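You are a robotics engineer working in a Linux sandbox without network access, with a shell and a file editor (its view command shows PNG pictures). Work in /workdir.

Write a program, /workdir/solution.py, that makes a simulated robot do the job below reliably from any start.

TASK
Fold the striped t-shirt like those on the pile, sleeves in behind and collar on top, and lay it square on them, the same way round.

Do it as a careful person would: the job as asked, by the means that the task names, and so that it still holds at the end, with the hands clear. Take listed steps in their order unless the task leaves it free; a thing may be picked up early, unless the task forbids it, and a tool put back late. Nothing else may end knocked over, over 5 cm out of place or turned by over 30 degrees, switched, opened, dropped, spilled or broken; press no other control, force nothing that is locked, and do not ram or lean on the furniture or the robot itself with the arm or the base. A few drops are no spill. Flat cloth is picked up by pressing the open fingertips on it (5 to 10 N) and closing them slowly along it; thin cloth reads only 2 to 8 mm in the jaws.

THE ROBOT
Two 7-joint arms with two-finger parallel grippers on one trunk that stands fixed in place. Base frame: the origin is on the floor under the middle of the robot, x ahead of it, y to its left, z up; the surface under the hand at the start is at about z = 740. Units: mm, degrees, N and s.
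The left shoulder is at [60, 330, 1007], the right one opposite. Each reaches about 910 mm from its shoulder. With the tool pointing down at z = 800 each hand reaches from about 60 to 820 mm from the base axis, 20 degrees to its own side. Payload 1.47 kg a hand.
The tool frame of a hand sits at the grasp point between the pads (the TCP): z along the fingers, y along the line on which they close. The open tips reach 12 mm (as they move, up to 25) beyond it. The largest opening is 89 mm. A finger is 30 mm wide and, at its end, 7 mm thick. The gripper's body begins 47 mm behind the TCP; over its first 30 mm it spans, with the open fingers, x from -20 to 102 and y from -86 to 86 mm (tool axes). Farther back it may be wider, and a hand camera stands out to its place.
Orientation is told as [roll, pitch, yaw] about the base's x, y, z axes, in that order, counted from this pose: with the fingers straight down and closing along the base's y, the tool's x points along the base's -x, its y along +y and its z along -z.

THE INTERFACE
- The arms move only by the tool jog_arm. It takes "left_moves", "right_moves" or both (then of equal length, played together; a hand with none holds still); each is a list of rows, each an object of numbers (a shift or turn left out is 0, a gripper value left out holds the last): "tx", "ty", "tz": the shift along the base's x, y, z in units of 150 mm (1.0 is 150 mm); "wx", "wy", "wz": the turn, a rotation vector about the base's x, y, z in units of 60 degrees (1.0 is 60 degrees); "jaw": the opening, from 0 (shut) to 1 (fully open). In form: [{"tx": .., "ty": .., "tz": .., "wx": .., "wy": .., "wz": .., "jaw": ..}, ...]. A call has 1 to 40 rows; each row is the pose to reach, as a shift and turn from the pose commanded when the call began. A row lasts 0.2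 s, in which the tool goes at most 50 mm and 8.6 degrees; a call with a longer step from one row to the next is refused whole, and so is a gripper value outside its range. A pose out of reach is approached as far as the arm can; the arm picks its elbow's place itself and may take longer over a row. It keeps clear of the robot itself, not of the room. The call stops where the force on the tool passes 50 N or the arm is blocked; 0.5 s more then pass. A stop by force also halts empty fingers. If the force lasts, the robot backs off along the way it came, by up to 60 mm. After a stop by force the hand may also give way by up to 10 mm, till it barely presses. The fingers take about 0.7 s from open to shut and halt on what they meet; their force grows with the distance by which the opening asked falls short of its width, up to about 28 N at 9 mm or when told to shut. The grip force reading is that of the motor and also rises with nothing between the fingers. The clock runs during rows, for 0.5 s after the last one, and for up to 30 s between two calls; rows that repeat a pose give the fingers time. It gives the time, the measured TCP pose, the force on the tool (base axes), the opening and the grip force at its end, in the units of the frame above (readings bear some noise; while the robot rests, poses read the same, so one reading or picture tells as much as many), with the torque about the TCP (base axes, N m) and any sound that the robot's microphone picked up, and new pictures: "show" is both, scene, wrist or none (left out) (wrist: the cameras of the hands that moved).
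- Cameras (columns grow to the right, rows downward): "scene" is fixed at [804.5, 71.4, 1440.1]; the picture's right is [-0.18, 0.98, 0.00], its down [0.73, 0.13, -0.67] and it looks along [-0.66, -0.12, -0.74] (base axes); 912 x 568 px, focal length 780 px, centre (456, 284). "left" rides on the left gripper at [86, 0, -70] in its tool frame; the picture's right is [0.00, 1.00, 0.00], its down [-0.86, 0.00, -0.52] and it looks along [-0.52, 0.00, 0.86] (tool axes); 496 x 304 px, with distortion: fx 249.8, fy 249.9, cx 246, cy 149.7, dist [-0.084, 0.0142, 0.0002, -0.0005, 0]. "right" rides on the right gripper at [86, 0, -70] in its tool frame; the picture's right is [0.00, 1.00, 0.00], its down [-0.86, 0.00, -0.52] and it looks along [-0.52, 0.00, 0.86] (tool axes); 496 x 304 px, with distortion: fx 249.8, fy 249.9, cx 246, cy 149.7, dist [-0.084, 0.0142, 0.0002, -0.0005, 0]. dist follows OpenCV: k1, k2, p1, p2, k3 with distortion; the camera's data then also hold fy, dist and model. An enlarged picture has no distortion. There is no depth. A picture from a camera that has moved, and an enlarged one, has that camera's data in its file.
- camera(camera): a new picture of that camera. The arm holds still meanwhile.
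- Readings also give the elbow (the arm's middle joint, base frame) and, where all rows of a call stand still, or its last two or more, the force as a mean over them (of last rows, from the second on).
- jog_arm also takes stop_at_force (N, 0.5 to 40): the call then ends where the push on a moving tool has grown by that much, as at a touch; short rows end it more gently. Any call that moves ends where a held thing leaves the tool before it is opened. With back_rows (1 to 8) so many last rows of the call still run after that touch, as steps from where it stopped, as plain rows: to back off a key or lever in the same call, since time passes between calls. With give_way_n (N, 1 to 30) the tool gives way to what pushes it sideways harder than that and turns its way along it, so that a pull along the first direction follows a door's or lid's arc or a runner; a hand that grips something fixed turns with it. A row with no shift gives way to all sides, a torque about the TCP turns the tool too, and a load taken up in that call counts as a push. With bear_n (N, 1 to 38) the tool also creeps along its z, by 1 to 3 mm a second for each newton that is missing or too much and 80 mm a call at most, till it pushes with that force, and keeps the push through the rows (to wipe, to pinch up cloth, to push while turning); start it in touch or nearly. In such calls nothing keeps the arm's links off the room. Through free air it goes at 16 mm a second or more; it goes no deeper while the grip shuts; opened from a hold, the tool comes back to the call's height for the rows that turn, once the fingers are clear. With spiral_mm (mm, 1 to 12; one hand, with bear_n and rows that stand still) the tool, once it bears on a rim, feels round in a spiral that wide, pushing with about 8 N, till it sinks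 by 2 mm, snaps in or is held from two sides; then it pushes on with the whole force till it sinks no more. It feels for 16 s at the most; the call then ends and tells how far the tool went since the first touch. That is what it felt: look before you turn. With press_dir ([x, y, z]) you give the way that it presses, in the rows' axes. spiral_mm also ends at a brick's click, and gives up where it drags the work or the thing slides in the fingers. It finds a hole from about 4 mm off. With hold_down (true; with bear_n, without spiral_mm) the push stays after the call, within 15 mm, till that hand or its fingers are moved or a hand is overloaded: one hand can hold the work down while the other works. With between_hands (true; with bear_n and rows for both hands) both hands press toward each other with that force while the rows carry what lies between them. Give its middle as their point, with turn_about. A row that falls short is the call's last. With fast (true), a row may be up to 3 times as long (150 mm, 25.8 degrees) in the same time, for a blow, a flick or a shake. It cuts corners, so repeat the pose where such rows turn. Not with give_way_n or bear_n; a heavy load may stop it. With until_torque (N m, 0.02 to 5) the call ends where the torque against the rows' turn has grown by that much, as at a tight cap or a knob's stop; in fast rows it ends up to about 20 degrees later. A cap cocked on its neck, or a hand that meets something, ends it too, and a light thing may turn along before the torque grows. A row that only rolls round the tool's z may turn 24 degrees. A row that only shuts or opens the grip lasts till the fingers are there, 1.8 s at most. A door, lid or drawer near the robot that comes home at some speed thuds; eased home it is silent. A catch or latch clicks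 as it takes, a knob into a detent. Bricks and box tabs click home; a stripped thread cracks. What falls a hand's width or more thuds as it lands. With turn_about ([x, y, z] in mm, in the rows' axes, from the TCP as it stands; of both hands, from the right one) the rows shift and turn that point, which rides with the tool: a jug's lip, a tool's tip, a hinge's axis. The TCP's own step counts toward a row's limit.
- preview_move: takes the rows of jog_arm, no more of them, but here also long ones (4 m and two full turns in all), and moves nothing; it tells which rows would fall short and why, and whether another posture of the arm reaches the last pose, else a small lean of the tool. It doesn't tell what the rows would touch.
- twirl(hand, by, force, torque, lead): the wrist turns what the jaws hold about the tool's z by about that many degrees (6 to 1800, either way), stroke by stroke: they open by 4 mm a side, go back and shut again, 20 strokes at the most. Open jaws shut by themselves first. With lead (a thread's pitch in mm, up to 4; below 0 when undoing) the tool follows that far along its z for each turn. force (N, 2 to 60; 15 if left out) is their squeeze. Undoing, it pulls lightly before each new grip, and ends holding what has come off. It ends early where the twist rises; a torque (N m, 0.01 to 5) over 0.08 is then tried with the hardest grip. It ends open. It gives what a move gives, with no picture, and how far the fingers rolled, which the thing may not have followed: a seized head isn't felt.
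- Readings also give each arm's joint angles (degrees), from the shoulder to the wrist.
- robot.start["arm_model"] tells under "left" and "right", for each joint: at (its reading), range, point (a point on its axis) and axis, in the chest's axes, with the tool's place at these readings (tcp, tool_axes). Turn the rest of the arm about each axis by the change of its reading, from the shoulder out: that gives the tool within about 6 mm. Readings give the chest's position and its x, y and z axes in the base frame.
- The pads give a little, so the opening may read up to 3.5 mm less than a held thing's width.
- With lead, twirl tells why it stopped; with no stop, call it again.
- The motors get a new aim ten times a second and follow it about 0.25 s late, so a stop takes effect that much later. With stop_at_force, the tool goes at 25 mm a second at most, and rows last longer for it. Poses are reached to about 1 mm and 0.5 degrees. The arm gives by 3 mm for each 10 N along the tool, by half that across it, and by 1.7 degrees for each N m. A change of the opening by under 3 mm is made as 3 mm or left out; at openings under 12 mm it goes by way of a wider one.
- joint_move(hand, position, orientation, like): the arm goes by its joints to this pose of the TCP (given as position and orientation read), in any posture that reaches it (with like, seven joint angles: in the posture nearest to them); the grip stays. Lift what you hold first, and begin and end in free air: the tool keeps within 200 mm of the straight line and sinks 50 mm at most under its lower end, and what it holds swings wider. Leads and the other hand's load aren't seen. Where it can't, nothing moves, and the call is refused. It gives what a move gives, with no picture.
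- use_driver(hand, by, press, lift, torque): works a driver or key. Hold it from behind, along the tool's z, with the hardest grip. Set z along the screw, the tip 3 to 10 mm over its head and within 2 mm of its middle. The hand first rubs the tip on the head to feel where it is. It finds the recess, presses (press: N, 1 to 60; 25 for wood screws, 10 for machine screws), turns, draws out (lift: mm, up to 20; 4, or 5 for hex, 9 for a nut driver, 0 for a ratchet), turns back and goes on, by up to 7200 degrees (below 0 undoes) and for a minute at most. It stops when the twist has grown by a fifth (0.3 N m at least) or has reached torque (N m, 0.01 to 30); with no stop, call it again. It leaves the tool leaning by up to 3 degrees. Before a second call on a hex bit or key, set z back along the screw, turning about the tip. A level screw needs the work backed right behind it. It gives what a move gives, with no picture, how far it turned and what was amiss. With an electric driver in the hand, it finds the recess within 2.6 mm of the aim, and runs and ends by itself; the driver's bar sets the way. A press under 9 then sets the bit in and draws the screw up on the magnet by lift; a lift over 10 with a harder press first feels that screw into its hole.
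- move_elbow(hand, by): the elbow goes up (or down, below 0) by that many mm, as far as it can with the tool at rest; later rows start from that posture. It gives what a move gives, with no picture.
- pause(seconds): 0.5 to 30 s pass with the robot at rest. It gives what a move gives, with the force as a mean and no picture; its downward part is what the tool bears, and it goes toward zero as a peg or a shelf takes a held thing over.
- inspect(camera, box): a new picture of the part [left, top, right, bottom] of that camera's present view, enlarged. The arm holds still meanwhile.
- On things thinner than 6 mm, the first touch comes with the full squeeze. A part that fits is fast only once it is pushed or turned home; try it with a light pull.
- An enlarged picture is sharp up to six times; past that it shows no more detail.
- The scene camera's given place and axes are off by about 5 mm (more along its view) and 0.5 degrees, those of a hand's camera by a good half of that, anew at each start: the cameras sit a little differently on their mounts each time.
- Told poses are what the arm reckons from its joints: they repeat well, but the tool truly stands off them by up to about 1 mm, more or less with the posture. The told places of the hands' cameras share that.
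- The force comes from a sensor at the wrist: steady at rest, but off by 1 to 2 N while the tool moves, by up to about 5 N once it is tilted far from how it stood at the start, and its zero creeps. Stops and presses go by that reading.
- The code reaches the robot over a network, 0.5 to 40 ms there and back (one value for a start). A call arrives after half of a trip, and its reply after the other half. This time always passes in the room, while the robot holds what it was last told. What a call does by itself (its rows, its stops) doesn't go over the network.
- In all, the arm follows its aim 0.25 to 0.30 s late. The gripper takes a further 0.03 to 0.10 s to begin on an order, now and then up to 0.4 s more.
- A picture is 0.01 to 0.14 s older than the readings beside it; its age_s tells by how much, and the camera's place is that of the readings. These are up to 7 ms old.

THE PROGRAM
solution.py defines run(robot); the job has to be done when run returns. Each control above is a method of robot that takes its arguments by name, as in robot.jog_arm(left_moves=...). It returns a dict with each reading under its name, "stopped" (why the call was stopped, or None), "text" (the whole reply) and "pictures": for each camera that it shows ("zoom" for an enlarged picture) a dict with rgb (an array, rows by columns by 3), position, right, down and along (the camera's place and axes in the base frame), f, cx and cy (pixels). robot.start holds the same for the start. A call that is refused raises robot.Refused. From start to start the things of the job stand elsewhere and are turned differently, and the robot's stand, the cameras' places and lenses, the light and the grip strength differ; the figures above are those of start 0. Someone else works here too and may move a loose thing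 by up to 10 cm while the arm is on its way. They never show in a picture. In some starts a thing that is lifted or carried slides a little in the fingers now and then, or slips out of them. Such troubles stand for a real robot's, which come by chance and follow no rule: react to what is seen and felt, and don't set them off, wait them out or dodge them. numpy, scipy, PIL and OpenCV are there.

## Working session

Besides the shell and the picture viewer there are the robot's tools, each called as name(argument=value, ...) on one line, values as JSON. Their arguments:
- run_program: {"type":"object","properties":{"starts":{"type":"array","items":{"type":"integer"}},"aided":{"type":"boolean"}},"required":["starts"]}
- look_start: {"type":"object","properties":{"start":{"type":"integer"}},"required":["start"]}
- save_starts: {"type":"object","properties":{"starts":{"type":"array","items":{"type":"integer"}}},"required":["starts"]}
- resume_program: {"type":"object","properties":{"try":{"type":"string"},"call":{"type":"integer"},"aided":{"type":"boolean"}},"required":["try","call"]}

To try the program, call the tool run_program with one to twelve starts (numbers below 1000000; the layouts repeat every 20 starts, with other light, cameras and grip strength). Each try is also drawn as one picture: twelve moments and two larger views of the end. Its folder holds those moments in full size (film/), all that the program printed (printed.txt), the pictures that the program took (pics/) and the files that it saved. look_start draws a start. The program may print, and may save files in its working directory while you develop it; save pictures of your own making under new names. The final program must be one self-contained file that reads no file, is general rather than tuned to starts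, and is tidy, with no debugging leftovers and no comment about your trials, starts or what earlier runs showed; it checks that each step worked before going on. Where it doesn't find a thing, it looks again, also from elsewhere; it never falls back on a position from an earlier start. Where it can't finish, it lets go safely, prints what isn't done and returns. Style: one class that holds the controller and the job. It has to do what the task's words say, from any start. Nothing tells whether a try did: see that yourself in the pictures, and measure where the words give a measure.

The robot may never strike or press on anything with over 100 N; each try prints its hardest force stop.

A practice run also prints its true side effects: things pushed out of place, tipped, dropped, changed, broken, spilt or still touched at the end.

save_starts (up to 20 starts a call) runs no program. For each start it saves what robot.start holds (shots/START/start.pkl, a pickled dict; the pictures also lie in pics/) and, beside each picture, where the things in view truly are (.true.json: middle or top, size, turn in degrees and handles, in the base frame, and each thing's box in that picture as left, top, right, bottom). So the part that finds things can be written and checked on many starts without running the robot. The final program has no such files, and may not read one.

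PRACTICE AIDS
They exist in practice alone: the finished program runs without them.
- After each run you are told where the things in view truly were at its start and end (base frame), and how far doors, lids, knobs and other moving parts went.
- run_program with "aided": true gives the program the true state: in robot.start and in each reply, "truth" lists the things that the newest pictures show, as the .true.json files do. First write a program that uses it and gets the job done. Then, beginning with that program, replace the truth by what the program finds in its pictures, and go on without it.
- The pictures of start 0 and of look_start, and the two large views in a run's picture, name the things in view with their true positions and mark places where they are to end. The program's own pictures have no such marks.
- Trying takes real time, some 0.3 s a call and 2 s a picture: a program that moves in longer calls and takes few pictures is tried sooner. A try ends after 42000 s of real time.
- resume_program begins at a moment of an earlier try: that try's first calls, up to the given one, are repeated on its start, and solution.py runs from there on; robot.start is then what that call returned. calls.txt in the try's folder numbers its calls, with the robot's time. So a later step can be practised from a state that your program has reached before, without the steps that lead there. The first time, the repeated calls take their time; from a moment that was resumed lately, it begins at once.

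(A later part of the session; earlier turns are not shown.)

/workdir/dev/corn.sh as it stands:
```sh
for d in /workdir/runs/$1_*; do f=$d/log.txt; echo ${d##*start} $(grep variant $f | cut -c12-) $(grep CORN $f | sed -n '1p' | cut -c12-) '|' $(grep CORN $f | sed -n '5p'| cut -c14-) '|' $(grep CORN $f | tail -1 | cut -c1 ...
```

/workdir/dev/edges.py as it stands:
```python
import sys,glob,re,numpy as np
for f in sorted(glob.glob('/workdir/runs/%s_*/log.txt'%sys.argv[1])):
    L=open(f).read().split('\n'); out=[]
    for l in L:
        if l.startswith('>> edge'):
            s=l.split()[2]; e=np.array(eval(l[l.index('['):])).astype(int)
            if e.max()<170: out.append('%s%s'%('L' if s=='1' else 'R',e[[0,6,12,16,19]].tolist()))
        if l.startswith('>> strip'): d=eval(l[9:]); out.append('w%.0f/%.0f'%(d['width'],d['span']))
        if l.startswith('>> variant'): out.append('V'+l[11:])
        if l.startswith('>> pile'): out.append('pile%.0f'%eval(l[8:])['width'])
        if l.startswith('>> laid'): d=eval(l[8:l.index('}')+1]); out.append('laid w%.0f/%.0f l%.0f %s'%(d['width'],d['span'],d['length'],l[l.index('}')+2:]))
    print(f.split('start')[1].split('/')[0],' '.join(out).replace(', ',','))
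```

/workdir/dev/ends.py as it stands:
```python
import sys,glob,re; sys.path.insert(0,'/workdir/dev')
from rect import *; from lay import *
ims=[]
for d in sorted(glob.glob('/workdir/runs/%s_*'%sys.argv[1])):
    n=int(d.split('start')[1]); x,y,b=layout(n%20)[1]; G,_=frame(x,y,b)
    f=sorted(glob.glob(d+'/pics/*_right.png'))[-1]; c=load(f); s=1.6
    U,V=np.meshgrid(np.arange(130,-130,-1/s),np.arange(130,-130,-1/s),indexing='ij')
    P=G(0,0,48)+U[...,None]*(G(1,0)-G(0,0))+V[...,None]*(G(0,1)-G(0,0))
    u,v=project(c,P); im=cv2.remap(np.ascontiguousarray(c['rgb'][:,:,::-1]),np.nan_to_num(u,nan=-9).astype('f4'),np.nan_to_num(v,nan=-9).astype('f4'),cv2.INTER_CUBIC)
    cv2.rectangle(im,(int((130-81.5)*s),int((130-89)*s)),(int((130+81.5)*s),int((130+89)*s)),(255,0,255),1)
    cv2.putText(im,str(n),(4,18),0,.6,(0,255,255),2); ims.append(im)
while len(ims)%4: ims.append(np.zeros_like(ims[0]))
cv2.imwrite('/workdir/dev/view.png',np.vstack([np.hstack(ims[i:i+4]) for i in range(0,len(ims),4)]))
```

```bash
cd /workdir/dev; python3 ends.py 022; python3 edges.py 022; grep -H "FAIL" ../runs/022_*/log.txt | cut -c1-330; bash corn.sh 022
```

```text
140 V0 pile158 L[63,66,68,73,76] L[68,68,68,69,69] R[70,69,69,71,72] w138/142 laid w150/166 l180 [-6.0,3.0,9.0,15.0] [83.0,1.0]
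142 V0 pile156 L[68,70,72,76,77] L[78,76,74,77,78] R[58,61,68,71,74] w140/153 laid w158/166 l191 [-6.0,16.0,-0.0,8.0] [89.0,-2.0]
144 V0 pile162 L[65,69,72,77,79] L[72,73,72,73,74] R[72,70,73,72,75] w144/150 laid w157/182 l191 [-4.0,11.0,-6.0,12.0] [87.0,-0.0]
159 V0 pile160 L[63,66,68,72,75] L[69,69,68,68,70] R[71,71,74,74,74] w142/148 laid w155/169 l187 [-7.0,6.0,4.0,9.0] [87.0,2.0]
160 V1 pile161 L[69,68,69,72,74] L[73,71,68,69,70] R[74,73,77,81,83] w145/154 laid w157/167 l198 [-6.0,17.0,-4.0,0.0] [97.0,6.0]
162 V1 pile157 L[65,70,73,76,79] L[72,74,73,74,75] R[69,68,71,74,75] w143/152 laid w156/167 l188 [-5.0,13.0,4.0,13.0] [90.0,-0.0]
164 V1 pile158 L[65,67,68,71,74] L[69,66,64,63,63] R[69,71,74,76,76] w138/142 laid w149/161 l186 [-4.0,12.0,4.0,7.0] [88.0,8.0]
179 V1 pile158 L[63,65,66,69,72] L[68,65,64,63,64] R[70,71,74,72,73] w137/140 laid w148/151 l183 [-6.0,4.0,11.0,2.0] [87.0,3.0]
180 V2 pile159 L[63,65,68,74,77] L[74,73,69,68,67] R[65,64,69,74,76] w137/144 laid w153/163 l186 [-5.0,8.0,1.0,4.0] [89.0,0.0]
182 V2 pile157 L[71,68,71,75,79] L[78,68,70,71,75] R[62,63,65,67,66] w134/144 laid w147/150 l186 [-9.0,5.0,6.0,-4.0] [86.0,-2.0]
184 V2 pile160 L[64,69,72,77,79] L[71,71,71,74,76] R[71,72,74,76,77] w145/154 laid w154/165 l190 [-7.0,11.0,1.0,4.0] [91.0,-4.0]
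199 V2 pile161 L[64,67,70,74,77] L[70,72,73,75,76] R[69,70,74,73,75] w145/153 laid w155/173 l190 [-2.0,16.0,7.0,17.0] [90.0,-1.0]
140 0 hL[-181, 11, 2] hR[-180, -10, 2] sR[84, 35, 5] sL[75, -27, 1] nk[156, 1, 2] | hL[-9, 46, -154] hR[-6, -18, -146] sR[10, 37, -83] sL[0, -34, -95] nk[33, -3, -129] | hL[73, 52, 5] hR[63, -16, 8] sR[25, 40, 20] sL[32, -32, 10] nk[77, 7, 3]
142 0 hL[-182, 12, 2] hR[-173, -4, 1] sR[87, 41, 5] sL[76, -18, 1] nk[155, 4, 2] | hL[-5, 34, -147] hR[-16, -6, -137] sR[15, 43, -88] sL[0, -11, -94] nk[27, 11, -140] | hL[69, 42, 4] hR[53, -23, 8] sR[38, 40, 17] sL[22, -15, 8] nk[89, 10, 1]
144 0 hL[-181, 15, 2] hR[-179, -14, 1] sR[88, 33, 5] sL[77, -35, 1] nk[156, 0, 2] | hL[-1, 42, -151] hR[-12, -22, -141] sR[10, 34, -97] sL[-1, -25, -102] nk[24, 12, -140] | hL[66, 47, 15] hR[52, -23, 14] sR[41, 34, 13] sL[36, -19, 12] nk[82, 9, 2]
159 0 hL[-182, 12, 2] hR[-179, -11, 2] sR[89, 29, 5] sL[71, -41, 1] nk[155, 1, 2] | hL[-5, 22, -148] hR[4, -25, -142] sR[9, 46, -83] sL[6, -10, -112] nk[33, 10, -133] | hL[66, 25, 4] hR[62, -34, 9] sR[35, 46, 17] sL[43, -9, 6] nk[81, 10, 2]
160 1 hL[-182, 27, 2] hR[-177, -20, 2] sR[96, 29, 6] sL[67, -15, 1] nk[155, 4, 2] | hL[-21, 9, -135] hR[-11, -28, -130] sR[8, 41, -81] sL[-6, -11, -85] nk[38, 20, -138] | hL[51, 14, 14] hR[32, -52, 7] sR[34, 46, 20] sL[15, -15, 12] nk[87, 16, 2]
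162 1 hL[-182, 15, 2] hR[-179, -10, 2] sR[86, 36, 5] sL[77, -28, 1] nk[156, 2, 2] | hL[-13, 47, -152] hR[-12, -12, -138] sR[9, 48, -73] sL[0, -23, -104] nk[26, 15, -140] | hL[63, 50, 4] hR[51, -19, 12] sR[19, 49, 18] sL[29, -25, 11] nk[86, 14, 2]
164 1 hL[-183, 14, 2] hR[-178, -7, 2] sR[90, 17, 5] sL[80, -27, 1] nk[156, 3, 2] | hL[-15, 10, -143] hR[0, -11, -133] sR[8, 41, -76] sL[6, -28, -103] nk[36, 24, -133] | hL[60, 11, 4] hR[54, -17, 6] sR[22, 40, 20] sL[36, -33, 16] nk[84, 19, 2]
179 1 hL[-183, 15, 2] hR[-179, -10, 1] sR[86, 16, 5] sL[69, -9, 1] nk[155, 3, 2] | hL[-9, 14, -145] hR[-4, -15, -139] sR[6, 31, -66] sL[6, -39, -83] nk[30, 11, -126] | hL[68, 18, 9] hR[57, -23, 8] sR[17, 31, 18] sL[13, -31, 13] nk[77, 7, 2]
180 2 hL[-181, 15, 2] hR[-176, -12, 6] sR[91, 19, 4] sL[77, -20, 1] nk[155, 2, 2] | hL[-38, 9, -136] hR[-25, -35, -136] sR[6, 38, -81] sL[-6, -11, -103] nk[20, 11, -130] | hL[44, 6, 2] hR[39, -42, 6] sR[33, 44, 23] sL[30, -14, 6] nk[79, 10, 4]
182 2 hL[-180, 37, 2] hR[-176, -13, 1] sR[92, 28, 4] sL[77, -24, 1] nk[153, 12, 2] | hL[0, 34, -143] hR[-21, -2, -135] sR[17, 25, -77] sL[8, -21, -92] nk[41, 7, -120] | hL[52, 39, 3] hR[30, -1, 18] sR[26, 19, 18] sL[16, -24, 15] nk[80, -1, 2]
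184 2 hL[-181, 12, 2] hR[-180, -14, 1] sR[90, 36, 5] sL[76, -31, 1] nk[156, -1, 2] | hL[-24, 12, -143] hR[-25, -12, -127] sR[21, 44, -72] sL[-12, -3, -101] nk[54, -6, -123] | hL[49, 17, 3] hR[31, -9, 6] sR[31, 42, 19] sL[22, -4, 2] nk[83, -1, 2]
199 2 hL[-180, 13, 2] hR[-178, -14, 1] sR[88, 24, 5] sL[72, -30, 1] nk[155, 0, 2] | hL[-17, 8, -142] hR[-14, -6, -127] sR[8, 42, -90] sL[0, -5, -120] nk[31, 10, -141] | hL[55, 6, 4] hR[32, -9, 6] sR[48, 44, 16] sL[45, -3, 4] nk[91, 12, -2]
```

View /workdir/dev/view.png

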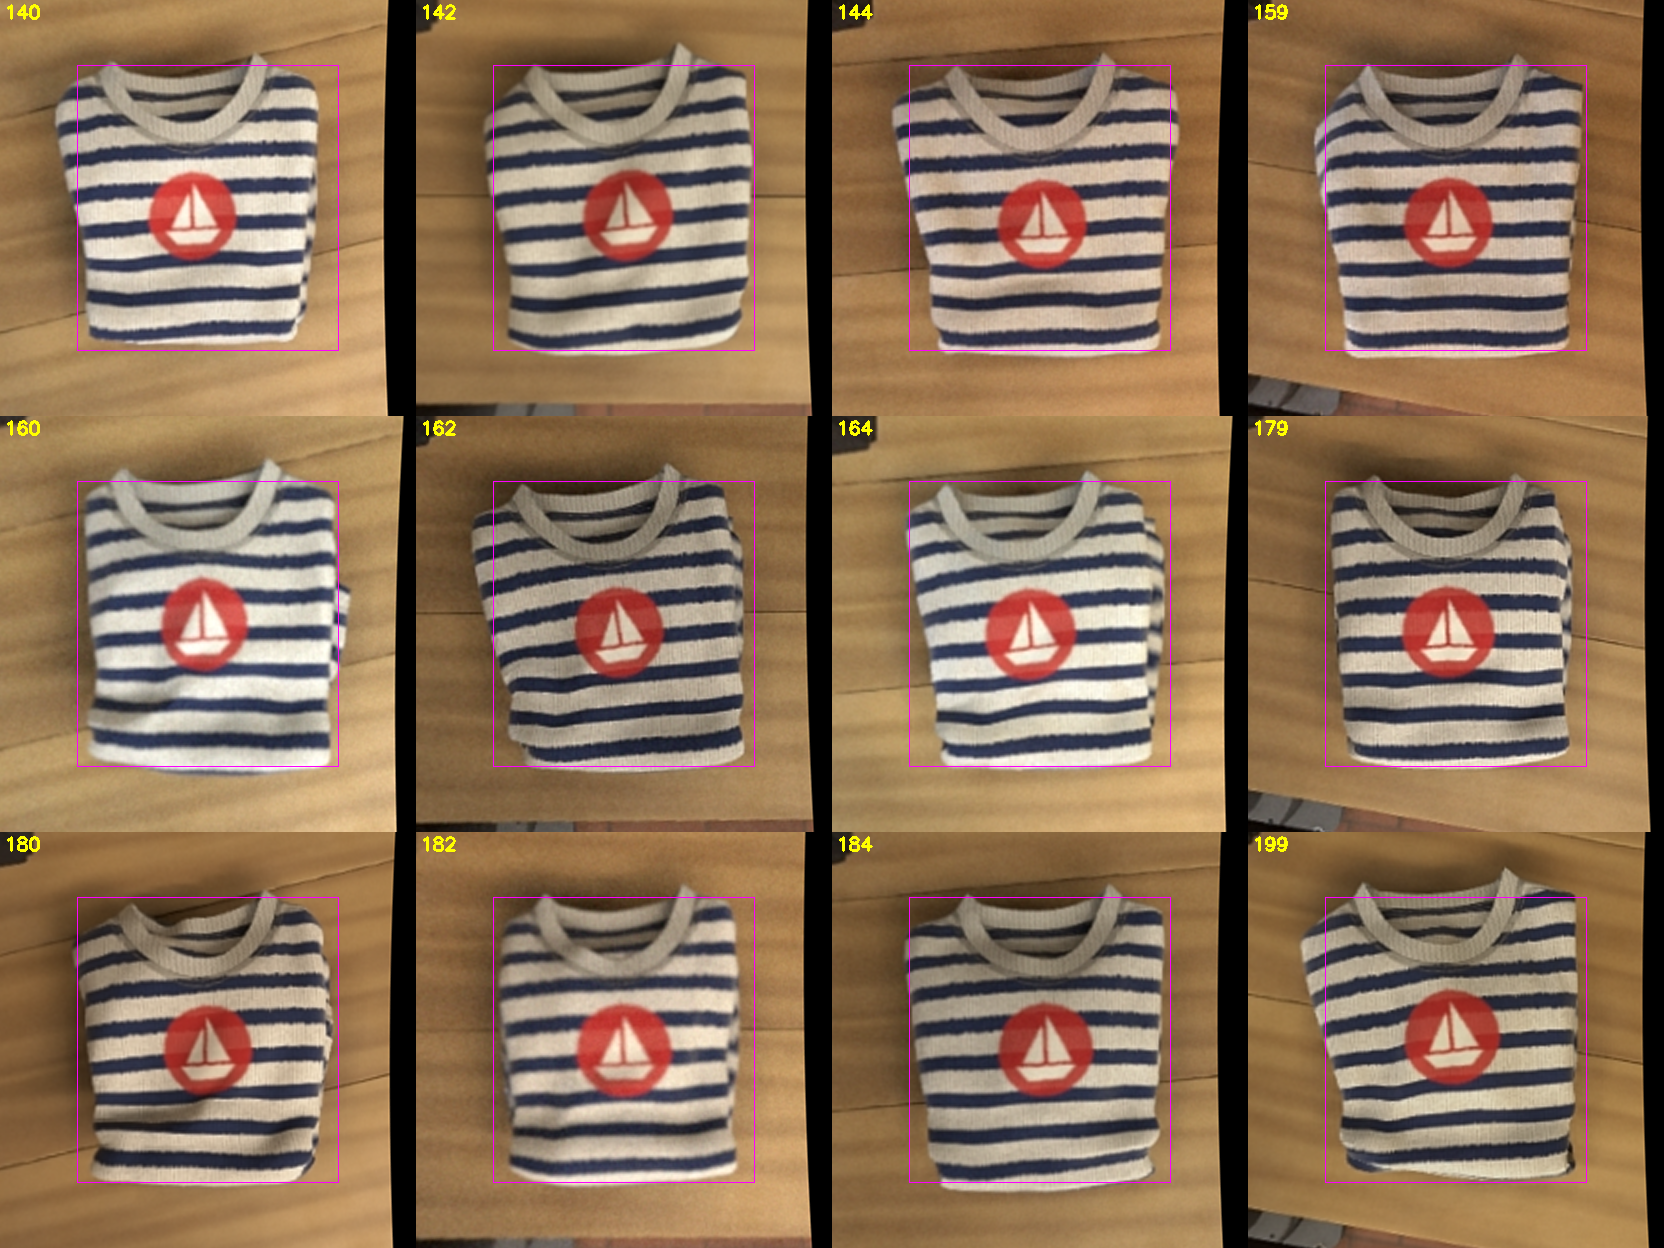

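```bash
cd /workdir/dev; ls; wc -l main.py dbg.py; cat main.py
```

```text
corn.sh
dbg.py
dry1.py
dry2.py
e1.py
e10.py
e11.py
e2.py
e3.py
e4.py
e5.py
e6.py
e7.py
e8.py
e9.py
edges.py
ends.py
k2.py
k3.py
k4.py
k5.py
k6.py
k7.py
kin.py
lay.py
lib.py
m0.png
m1.png
m2.png
m3.png
main.py
main_v1.py
mk.sh
mkd.sh
mkvar.py
mont.py
rect.py
stop1.py
v
var.py
view.png
vis.py
  502 main.py
   59 dbg.py
  561 total
"""Fold the striped t-shirt like those on the pile and lay it on them.

The shirt lies face up. Both hands pinch a fold line and lift it till the cloth
beyond it hangs, then lay the line down again so that this cloth goes under. The
two sides are folded that way on the table. The last fold, across the middle, is
carried hanging and laid straight on the pile.

Places on a garment are (u, v, z): u from the hem toward the collar, v to the
left of that and z above the table. Units are mm, degrees and N.
"""
from types import SimpleNamespace as Record

import cv2
import numpy as np
from scipy import ndimage
from scipy.spatial.transform import Rotation

HANDS = ('left', 'right')
SIDE = {'left': 1, 'right': -1}
TABLE = 740.0
SHOULDER = np.array([60.0, 330.0, 1007.0])
OPEN = 89.0
FINGERTIP = 25.0                        # shut tips beyond the TCP
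CAMERA = np.array([-86.0, 0.0, 95.0])   # from the tips of an upright hand
LEAN = {'left': 20, 'right': 15}        # apart, when side by side on the strip
RIDGE = 17.0                            # cloth that a pinch draws in from each side
# Joint angles for a hand that waits, by its yaw: the elbows stand out, clear of the other
# arm, but crosswise the right one stands back, so that it can fold up beside the pile.
POSTURE = {('left', 0): [-70, 58, 118, 123, -49, 93, -118], ('right', 0): [-70, 58, 118, 123, -49, 93, -118],
           ('left', 90): [-78, 42, 118, 124, -37, 80, -36], ('right', 90): [18, -15, 4, 127, 1, 68, 111]}
MAP_X, MAP_Y = np.meshgrid(np.arange(120.0, 900.0), np.arange(-700.0, 560.0), indexing='ij')


class ShirtFolder:
    FIRST, SECOND, END, TILT, GAP, ROLL, NEAR = -5, -10, 1, 20, 70, 0, 0

    def __init__(self, robot):
        self.robot = robot
        self.reply = robot.start
        self.gap = {h: robot.start[h + '_finger_gap'] for h in HANDS}
        self.yaw = 0
        self.pile = None
        self.flat = None

    # ---- Geometry

    @staticmethod
    def turn(axis, degrees):
        return Rotation.from_euler(axis, degrees, degrees=True)

    def place(self, frame, u, v, z=0.0):
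        """The base point at (u, v, z) of a garment's frame."""
        return np.array([*frame.origin, TABLE]) + self.turn('z', frame.angle).apply([u, v, z])

    @staticmethod
    def local(frame, points):
        """The u and v of base points in a garment's frame."""
        c, s = np.cos(np.radians(frame.angle)), np.sin(np.radians(frame.angle))
        offset = np.asarray(points)[..., :2] - frame.origin
        return offset @ [c, s], offset @ [-s, c]

    def shifted(self, frame, u, v, angle=0.0):
        return Record(origin=self.place(frame, u, v)[:2], angle=frame.angle + angle)

    @staticmethod
    def in_reach(hand, tip, rotation):
        """Whether the arm is neither stretched out nor folded shut at this pose."""
        up = rotation.apply([0, 0, 1.0])
        wrist = tip + (247 + FINGERTIP) * up - SHOULDER * [1, SIDE[hand], 1]
        along = wrist @ up
        across = np.linalg.norm(wrist - along * up)
        return np.hypot(along, across - 76) < 641 and np.linalg.norm(wrist) > 222

    def tilted(self, tips, rotation, wanted, least, most):
        """Poses at these tips, each with the tilt nearest to the wanted one that is in reach."""
        tilts = sorted(range(least, most + 1), key=lambda t: abs(t - wanted))
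        return {h: (tip, rotation(h, next((t for t in tilts if self.in_reach(h, tip, rotation(h, t))), wanted)))
                for h, tip in tips.items()}

    # ---- Motion

    def pose(self, hand):
        """Where the shut fingertips are, and the hand's rotation."""
        rotation = self.turn('xyz', self.reply[hand + '_orientation'])
        return self.reply[hand + '_position'] - rotation.apply([0, 0, FINGERTIP]), rotation

    def holds(self, hand):
        return self.gap[hand] == 0 and self.reply[hand + '_finger_gap'] > 1.5

    def rows(self, ways, step):
        """Cut waypoints into rows of (tip, rotation, gap) for each hand that moves."""
        hands = [h for h in HANDS if any(h in way for way in ways)] or HANDS
        now = {h: (*self.pose(h), self.gap[h]) for h in hands}
        rows = []
        for way in ways:
            goal = {h: (*way.get(h, now[h][:2]), way.get('gap', now[h][2])) for h in hands}
            shift = {h: goal[h][0] - now[h][0] for h in hands}
            spin = {h: (goal[h][1] * now[h][1].inv()).as_rotvec() for h in hands}
            count = int(np.ceil(max(way.get('rows', 1),
                                    *(np.linalg.norm(shift[h]) / way.get('step', step) for h in hands),
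                                    *(np.degrees(np.linalg.norm(spin[h])) / 8 for h in hands))))
            for part in np.arange(1, count + 1) / count:
                rows.append({h: (now[h][0] + part * shift[h], Rotation.from_rotvec(part * spin[h]) * now[h][1],
                                 now[h][2] + part * (goal[h][2] - now[h][2]) if 'gap' in way else None)
                             for h in hands})
            now = goal
        return rows

    def move(self, *ways, step=44, **options):
        """Go through waypoints: {hand: (tip, rotation), 'gap': .., 'step': .., 'rows': ..}.

        Returns whether the hands got there without a stop.
        """
        rows = self.rows(ways, step)
        for first in range(0, len(rows), 40):
            batch, moves = rows[first:first + 40], {}
            for hand in batch[0]:
                # A hand that presses is commanded a little deeper than it stands.
                push = self.reply[hand + '_wrist_force'][2]
                start = np.array(self.reply[hand + '_position']) - [0, 0, 0.4 * push if push > 2.5 else 0]
                undo = self.pose(hand)[1].inv()
                moves[hand + '_moves'] = []
                for tip, rotation, gap in (row[hand] for row in batch):
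                    shift = (tip + rotation.apply([0, 0, FINGERTIP]) - start) / 150
                    spin = np.degrees((rotation * undo).as_rotvec()) / 60
                    row = dict(zip(('tx', 'ty', 'tz', 'wx', 'wy', 'wz'), map(float, (*shift, *spin))))
                    if gap is not None:
                        row['jaw'] = float(np.clip(gap / OPEN, 0, 1))
                        self.gap[hand] = gap
                    moves[hand + '_moves'].append(row)
            self.reply = self.robot.jog_arm(**moves, **options)
            if self.reply['stopped']:
                return False
            for hand, (tip, rotation, _) in batch[-1].items():
                at, stands = self.pose(hand)
                if np.linalg.norm(at - tip) > 12 or (stands * rotation.inv()).magnitude() > 0.1:
                    return False
        return True

    def travel(self, *ways):
        if not (self.move(*ways) or self.move(ways[-1])):
            raise RuntimeError('the hands could not get where they were needed')

    def rise(self, height):
        """Take both hands straight up to at least this height."""
        poses = {h: self.pose(h) for h in HANDS}
        self.move({h: (np.r_[tip[:2], max(tip[2], TABLE + height)], rotation) for h, (tip, rotation) in poses.items()})

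    def stand_by(self, yaw):
        """Take each hand to its own side, upright and at this yaw, with its arm in a known posture."""
        tips = {h: np.array([430, SIDE[h] * 200, TABLE + 235]) for h in HANDS}
        self.move({h: (tips[h], self.turn('z', self.yaw)) for h in HANDS})
        for hand in HANDS:
            self.reply = self.robot.joint_move(hand=hand, position=(tips[hand] + [0, 0, FINGERTIP]).tolist(),
                                               orientation=[0, 0, yaw], like=POSTURE[hand, yaw])
        self.yaw = yaw

    def pinch(self, poses, gap):
        """Press the open tips on the cloth and close them along it."""
        def at(height, **more):
            return {**{h: (tip + [0, 0, height], rotation) for h, (tip, rotation) in poses.items()}, **more}

        self.travel(at(10, step=25))
        closing = [at(2 + 0.15 * (i % 2 == 0), gap=g) for i, g in enumerate(g for g in (60, 50, 40, 30, 22, 14, 0) if g < gap)]
        self.move(at(2, rows=2), at(2, rows=2), *closing, at(2), bear_n=7, press_dir=[0, 0, -1])
        return all(map(self.holds, poses))

    def release(self, gap):
        """Open the jaws where they stand."""
        for _ in range(3):
            self.move({'gap': gap, 'rows': 2})
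            if all(self.reply[h + '_finger_gap'] > gap - 4 for h in HANDS):
                break

    def let_go(self):
        self.release(40)
        self.rise(170)

    # ---- Vision

    @staticmethod
    def project(picture, points):
        """The pixels at which a picture shows base points."""
        offset = points - picture['position']
        depth = np.maximum(offset @ picture['along'], 1e-3)
        x, y = offset @ picture['right'] / depth, offset @ picture['down'] / depth
        x, y = np.clip(x, -1.5, 1.5), np.clip(y, -1.5, 1.5)
        k1, k2, p1, p2, k3 = picture.get('dist', np.zeros(5))
        r = x * x + y * y
        gain = 1 + r * (k1 + r * (k2 + r * k3))
        x, y = x * gain + 2 * p1 * x * y + p2 * (r + 2 * x * x), y * gain + p1 * (r + 2 * y * y) + 2 * p2 * x * y
        return np.stack([picture['cx'] + picture['f'] * x,
                         picture['cy'] + picture.get('fy', picture['f']) * y], -1).astype(np.float32)

    @staticmethod
    def grown(mask, radius):
        """A mask grown by so many pixels, or shrunk for a radius below zero."""
        disk = cv2.getStructuringElement(cv2.MORPH_ELLIPSE, (2 * abs(radius) + 1,) * 2)
        return (cv2.dilate if radius > 0 else cv2.erode)(mask.astype(np.uint8), disk) > 0

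    def clear_of_fingers(self, hand, picture):
        tip, rotation = self.pose(hand)
        half = self.reply[hand + '_finger_gap'] / 2
        end = 12 if half > 35 else 0
        hidden = np.zeros(picture['rgb'].shape[:2], np.uint8)
        for side in (-1, 1):
            corners = [[x, side * (half + out), z] for x in (-18, 18)
                       for out, z in ((-2, end - 2), (10, end - 2), (-2, 55), (28, 55))]
            pixels = self.project(picture, tip + rotation.apply(corners))
            cv2.fillConvexPoly(hidden, cv2.convexHull(pixels.astype(np.int32)), 1)
        return ~self.grown(hidden, 6)

    def view(self, hand, height):
        """A hand's picture as a map from above, 1 mm a pixel, of what lies at this height."""
        picture = self.robot.camera(camera=hand)['pictures'][hand]
        pixels = self.project(picture, np.stack([MAP_X, MAP_Y, np.full_like(MAP_X, TABLE + height)], -1))
        rgb = cv2.remap(picture['rgb'], pixels, None, cv2.INTER_LINEAR, borderMode=cv2.BORDER_REPLICATE)
        rgb = cv2.GaussianBlur(rgb.astype(np.float32) + 6, (0, 0), 1)
        seen = cv2.remap(self.clear_of_fingers(hand, picture).astype(np.uint8), pixels, None, cv2.INTER_NEAREST) > 0
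        warmth, redness = np.log(rgb[..., 0] / rgb[..., 2]), np.log(rgb[..., 0] / rgb[..., 1])
        light = np.log(rgb.mean(2))
        detail = light - cv2.GaussianBlur(light, (0, 0), 9)
        wood = seen & (cv2.GaussianBlur(abs(detail), (0, 0), 9) < 0.06)
        if not wood.any():
            raise RuntimeError('the table is not in view')
        # The colours count against those of the table, which carry the same cast.
        warmth, redness, level = (a - np.median(a[wood]) for a in (warmth, redness, light))
        cool = seen & (warmth < -0.27)
        navy = cool & (detail < -0.12)
        cloth = cool & self.grown(cool & (level > -0.3), 12) & self.grown(navy, 40)
        logo = seen & (redness > 0.35) & (level > -0.8)
        cloth = ndimage.binary_fill_holes(self.grown(self.grown(cloth | logo & self.grown(cloth, 25), 2), -2))
        return Record(eye=picture['position'], height=height, seen=seen, light=light, navy=navy, logo=logo,
                      cloth=self.grown(self.grown(cloth, -3), 3))

    def garments(self, view):
        """The striped things in a view, each with a frame at its middle and square to its stripes."""
        labels, count = ndimage.label(view.cloth)
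        along_x, along_y = np.gradient(cv2.GaussianBlur(view.light, (0, 0), 1.5))
        found = []
        for label in range(1, count + 1):
            mask = labels == label
            if mask.sum() < 12000 or not 0.1 < view.navy[mask].mean() < 0.6:
                continue
            stripes = self.grown(mask, -8) & ~self.grown(view.logo, 6)
            angle = np.degrees(np.angle(((along_x + 1j * along_y)[stripes] ** 2).sum())) / 2
            points = np.c_[MAP_X[mask], MAP_Y[mask]]
            red = points[view.logo[mask]]
            edge = self.grown(mask, 3) & ~mask
            found.append(Record(origin=points.mean(0), angle=angle, points=points, mask=mask, view=view,
                                logo=red.mean(0) if len(red) > 400 else None, hidden=1 - view.seen[edge].mean()))
        return found

    @staticmethod
    def extent(stations, along, across):
        """The least and the greatest value across, at each station along."""
        slices = [across[abs(along - station) <= 3] for station in stations]
        return np.array([(s.min(), s.max()) if len(s) else (0, 0) for s in slices]).T

    def measure(self, garment, first, last):
        """A frame at the near edge, midway between the sides as they run over this part of the length."""
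        frame = garment
        for _ in range(2):
            u, v = self.local(frame, garment.points)
            stations = u.min() + np.ptp(u) * np.linspace(first, last, 15)
            right, left = self.extent(stations, u, v)
            slope, offset = np.polyfit(stations, (right + left) / 2, 1)
            frame = self.shifted(frame, 0, offset, np.degrees(np.arctan(slope)))
        u, v = self.local(frame, garment.points)
        width = np.median(left - right)
        near = np.median(self.extent(np.linspace(-0.3, 0.3, 9) * width, v, u)[0])
        return Record(**vars(self.shifted(frame, near, 0)), width=width, length=u.max() - near, span=np.ptp(v))

    @staticmethod
    def mean(records):
        return Record(**{key: np.mean([getattr(r, key) for r in records], 0) for key in vars(records[0])})

    def eyes_at(self, point, angle, pitch=0):
        """The pose that puts a hand's camera at a point."""
        rotation = self.turn('z', angle + self.yaw) * self.turn('y', pitch)
        return point - rotation.apply(CAMERA), rotation

    def search(self):
        """Sweep the table with both cameras for the open shirt and the pile."""
        self.rise(200)
        shirt = pile = None
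        for x, y in ((235, -135), (330, -135), (235, 40), (330, -280), (150, -135)):
            self.move({**{h: self.eyes_at(np.array([x, y + SIDE[h] * 195, TABLE + 430]), 0) for h in HANDS}, 'gap': OPEN})
            sightings = [g for h in HANDS for g in self.garments(self.view(h, 15)) if g.logo is not None]
            for garment in sorted(sightings, key=lambda g: -g.hidden):
                if len(garment.points) > 60000:
                    shirt = garment
                elif garment.hidden < 0.1 and len(garment.points) < 45000:
                    pile = garment
            if shirt and pile:
                return shirt, pile
        raise RuntimeError('the %s was not found' % ('pile' if shirt else 'open shirt'))

    def look_down_on(self, guess, height):
        """The folded garment near a guess of its middle, as the right hand sees it from straight above."""
        for lift in (300, 380, 440):
            self.move({'right': self.eyes_at(self.place(guess, -15, 0, height + lift), guess.angle, 20), 'gap': OPEN})
            near = [g for g in self.garments(self.view('right', height))
                    if np.linalg.norm(g.origin - guess.origin) < 160 and len(g.points) < 55000]
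            if near:
                guess = min(near, key=lambda g: np.linalg.norm(g.origin - guess.origin))
                if guess.hidden < 0.02 and np.linalg.norm(guess.origin - guess.view.eye[:2]) < 60:
                    return guess
        raise RuntimeError('the pile could not be seen from above')

    def measure_pile(self, sighting):
        """Size and frame of the top shirt, and its height from where two sight lines to its logo meet."""
        height = 30
        top = self.look_down_on(sighting, height)
        if top.logo is not None:
            lines = [np.r_[g.logo, TABLE + g.view.height] - g.view.eye for g in (sighting, top)]
            if np.linalg.norm(np.cross(*(line / np.linalg.norm(line) for line in lines))) > 0.25:
                far = np.linalg.lstsq(np.c_[lines[0], -lines[1]], top.view.eye - sighting.view.eye, rcond=None)[0]
                height = np.clip((top.view.eye + far[1] * lines[1])[2] - TABLE, 15, 120) - 8
                top = self.look_down_on(top, height)
        pile = self.measure(top, 0.2, 0.75)
        pile.height, pile.top = height + 13, top
        pile.middle = self.shifted(pile, pile.length / 2, 0)
        return pile

    def look_at_shirt(self, hem):
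        """The shirt on the table, as each hand sees it from above its hem."""
        if self.yaw:
            self.stand_by(0)
        for back, height in ((20, 460), (50, 500), (-10, 500)):
            self.move({**{h: self.eyes_at(self.place(hem, -back, SIDE[h] * 115, height), hem.angle) for h in HANDS},
                       'gap': OPEN})
            middle, sightings = self.place(hem, 175, 0)[:2], []
            for hand in HANDS:
                large = [g for g in self.garments(self.view(hand, 5)) if len(g.points) > 36000
                         and np.linalg.norm(g.origin - self.pile.middle.origin) > 100]
                sightings += sorted(large, key=lambda g: np.linalg.norm(g.origin - middle))[:1]
            clear = [g for g in sightings if g.hidden < 0.2 and g.logo is not None]
            if len(clear) == 2:
                return clear
            if sightings:
                hem = self.shifted(sightings[0], -175, 0)
        if clear:
            return clear
        raise RuntimeError('the shirt could not be seen lying face up')

    def own_frame(self, garment):
        """The frame at the hem, on the line that runs through the logo square to the stripes."""
        frame = Record(origin=garment.logo, angle=garment.angle)
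        u, v = self.local(frame, garment.points)
        return self.shifted(frame, np.median(self.extent(np.linspace(-45, 45, 9), v, u)[0]), 0)

    def side_edge(self, sightings, side):
        """How far a side's edge lies from the middle line, from the hem to the shoulder."""
        stations = np.linspace(0.04, 0.86, 20) * self.flat.length
        edges = [self.extent(stations, *self.local(self.own_frame(g), g.points))[(side + 1) // 2] for g in sightings]
        return side * np.mean(edges, 0)

    def unmoved(self, sightings):
        """Whether the hands, close above the shirt, see it where it was last seen from higher up."""
        inside = self.grown(np.logical_and.reduce([g.mask for g in sightings]), -10)
        outside = ~self.grown(np.logical_or.reduce([g.view.cloth | ~g.view.seen for g in sightings]), 10)
        wrong = 0
        for hand in HANDS:
            view = self.view(hand, 6)
            tip = self.pose(hand)[0]
            close = self.grown(view.seen, -8) & (np.hypot(MAP_X - tip[0], MAP_Y - tip[1]) < 170)
            wrong += (close & np.where(view.cloth, outside, inside)).sum()
        self.note('unmoved', wrong)
        return wrong < 2500

    # ---- The job

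    def note(self, *what):
        pass

    def is_folded(self, sightings, side):
        edge = self.side_edge(sightings, side)
        self.note('edge', side, edge.round())
        return edge.max() < self.pile.width / 2 + 22

    def fold_side(self, sightings, side, first):
        """Fold one side, with its sleeve, in behind."""
        frame = self.mean([self.own_frame(g) for g in sightings])
        half = self.pile.width / 2 + (self.FIRST if first else self.SECOND)
        hands = HANDS[::side]
        grips = {hands[0]: (self.flat.length - 57, half), hands[1]: (22, half - 4)}

        def rotation(hand, tilt):
            # The hand at the hem leans away from the other arm's shoulder.
            return self.turn('z', frame.angle) * self.turn('x', -side * tilt) * self.turn('y', 10 * (hand == hands[1]))

        def way(inward, z, tilt, **more):
            tips = {h: self.place(frame, u, side * (v - inward), z) for h, (u, v) in grips.items()}
            return {**self.tilted(tips, rotation, tilt, -10, 45), **more}

        poses = way(0, 0, 0)
        self.stand_by(0)
        self.travel(*({**{h: (tip + [0, 0, z], r) for h, (tip, r) in poses.items()}, 'gap': 40} for z in (170, 50)))
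        if not self.unmoved(sightings):
            return self.rise(170)
        if not self.pinch(poses, 40):
            return self.let_go()
        # The hanging sleeve has to pass over the other one, which lies bare meanwhile.
        top = self.flat.span / 2 - half - RIDGE + 22
        e = self.END
        path = [way(3, 15, 0), way(29, 60, 0), way(65, top - 32, 0), way(92, top - 4, 0), way(130, top + 2, 10, step=20),
                way(115, top - 27, 15, step=20), way(e + 27, 34, 33, step=20), way(e, 13, 33, step=20), way(e, 16, 33)]
        if not self.move(*path, step=25):
            self.move(*path[-3:])
        self.release(18)
        self.move(way(e - 30, 25, 33), way(e - 50, 80, 22), way(e - 45, 170, 0, step=44), step=20)

    def crosswise_way(self, frame, u, z, tilt, gather=0, **more):
        """Both hands side by side on a line across a garment, tilted toward its collar."""
        def rotation(hand, tilt):
            return (self.turn('z', frame.angle) * self.turn('y', -tilt)
                    * self.turn('x', -SIDE[hand] * (LEAN[hand] + gather * self.ROLL)) * self.turn('z', 90))

        tips = {h: self.place(frame, u, SIDE[h] * (53 - gather * self.NEAR), z) for h in HANDS}
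        poses = self.tilted(tips, rotation, tilt, -15, 62)
        for shared in sorted(range(-15, 63), key=lambda t: abs(t - tilt)):
            if all(self.in_reach(h, tips[h], rotation(h, shared)) for h in HANDS):
                poses = {h: (tips[h], rotation(h, shared)) for h in HANDS}
                break
        return {**poses, **more}

    def fold_onto_pile(self, sightings):
        """Lift the strip by its middle and lay it on the pile, hem under and collar on top."""
        strip = self.mean([self.measure(g, 0.06, 0.85) for g in sightings])
        self.note('strip', vars(strip))
        middle = 0.485 * strip.length
        self.stand_by(90)
        self.travel(self.crosswise_way(strip, middle, 190, 0, gap=self.GAP), self.crosswise_way(strip, middle, 65, 0))
        if not self.unmoved(sightings):
            self.rise(170)
            return False
        if not self.pinch(self.crosswise_way(strip, middle, 8, 0), self.GAP):
            self.let_go()
            return False
        hang = middle - 0.4 * self.GAP
        pile, top = self.pile, self.pile.height
        end, T = self.GAP / 2, self.TILT

        def way(u, z, tilt, gather=0):
            return self.crosswise_way(pile, end + u, top + z, tilt, gather)

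        self.note('lift')
        A, B = (T, T) if T > 20 else (0, 10)
        carried = self.move(self.crosswise_way(strip, middle, 25, 0), self.crosswise_way(strip, middle + 6, 100, A, 1),
                            self.crosswise_way(strip, middle + 12, top + hang + 30, B, 1), step=30)
        carried = carried and self.move(way(hang - 5, hang + 30, T, 1), step=35)
        self.note('carried')
        if not (carried and all(map(self.holds, HANDS))):
            raise RuntimeError('the shirt was not carried to the pile')
        self.move(way(hang - 8, hang, T, 1), way(hang - 38, hang - 16, .9 * T, 1), way(0.44 * hang, 0.63 * hang, .7 * T, 1),
                  way(20, 48, 10, 0.3), way(0, 26, 8), way(-2, 28, 8), step=22)
        self.note('down')
        self.release(36)
        self.move(way(-8, 32, 8), way(-18, 72, 6), way(10, 150, 0), step=20)
        return True

    def check_pile(self):
        """Compare the shirt on the pile with the one that was on top before."""
        self.move({'left': (np.array([430, 150, TABLE + 235]), self.turn('z', self.yaw))})
        top = self.look_down_on(self.pile.middle, self.pile.height + 7)
        laid = self.measure(top, 0.15, 0.75)
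        u, v = self.local(self.pile, top.points)
        edges = np.array([u.min(), u.max() - self.pile.length, v.min() + self.pile.span / 2, v.max() - self.pile.span / 2])
        self.note('laid', vars(laid), edges.round(), top.logo is not None and np.round(self.local(laid, top.logo)))
        if top.logo is None or abs(edges).max() > 25:
            raise RuntimeError('the shirt does not lie square on the pile')

    def job(self):
        shirt, pile = self.search()
        self.pile = self.measure_pile(pile)
        self.note('pile', {k: v for k, v in vars(self.pile).items() if k != 'top'})
        sightings = self.look_at_shirt(self.own_frame(shirt))
        self.flat = self.mean([self.measure(g, 0.05, 0.5) for g in sightings])
        self.flat.span = 2 * np.mean([abs(self.local(self.own_frame(g), g.points)[1]).max() for g in sightings])
        self.note('flat', vars(self.flat))
        # A fold draws the shirt toward its side, so far to the left the right side comes first.
        order = (-1, 1) if shirt.origin[1] > 100 else (1, -1)
        for _ in range(7):
            unfolded = [side for side in order if not self.is_folded(sightings, side)]
            if unfolded:
                self.fold_side(sightings, unfolded[0], len(unfolded) == 2)
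            elif self.fold_onto_pile(sightings):
                return self.check_pile()
            sightings = self.look_at_shirt(self.own_frame(sightings[0]))
        raise RuntimeError('the shirt could not be folded')

    def run(self):
        try:
            self.job()
        except (RuntimeError, self.robot.Refused) as error:
            print('Not done:', error)
            self.let_go()


def run(robot):
    ShirtFolder(robot).run()
```

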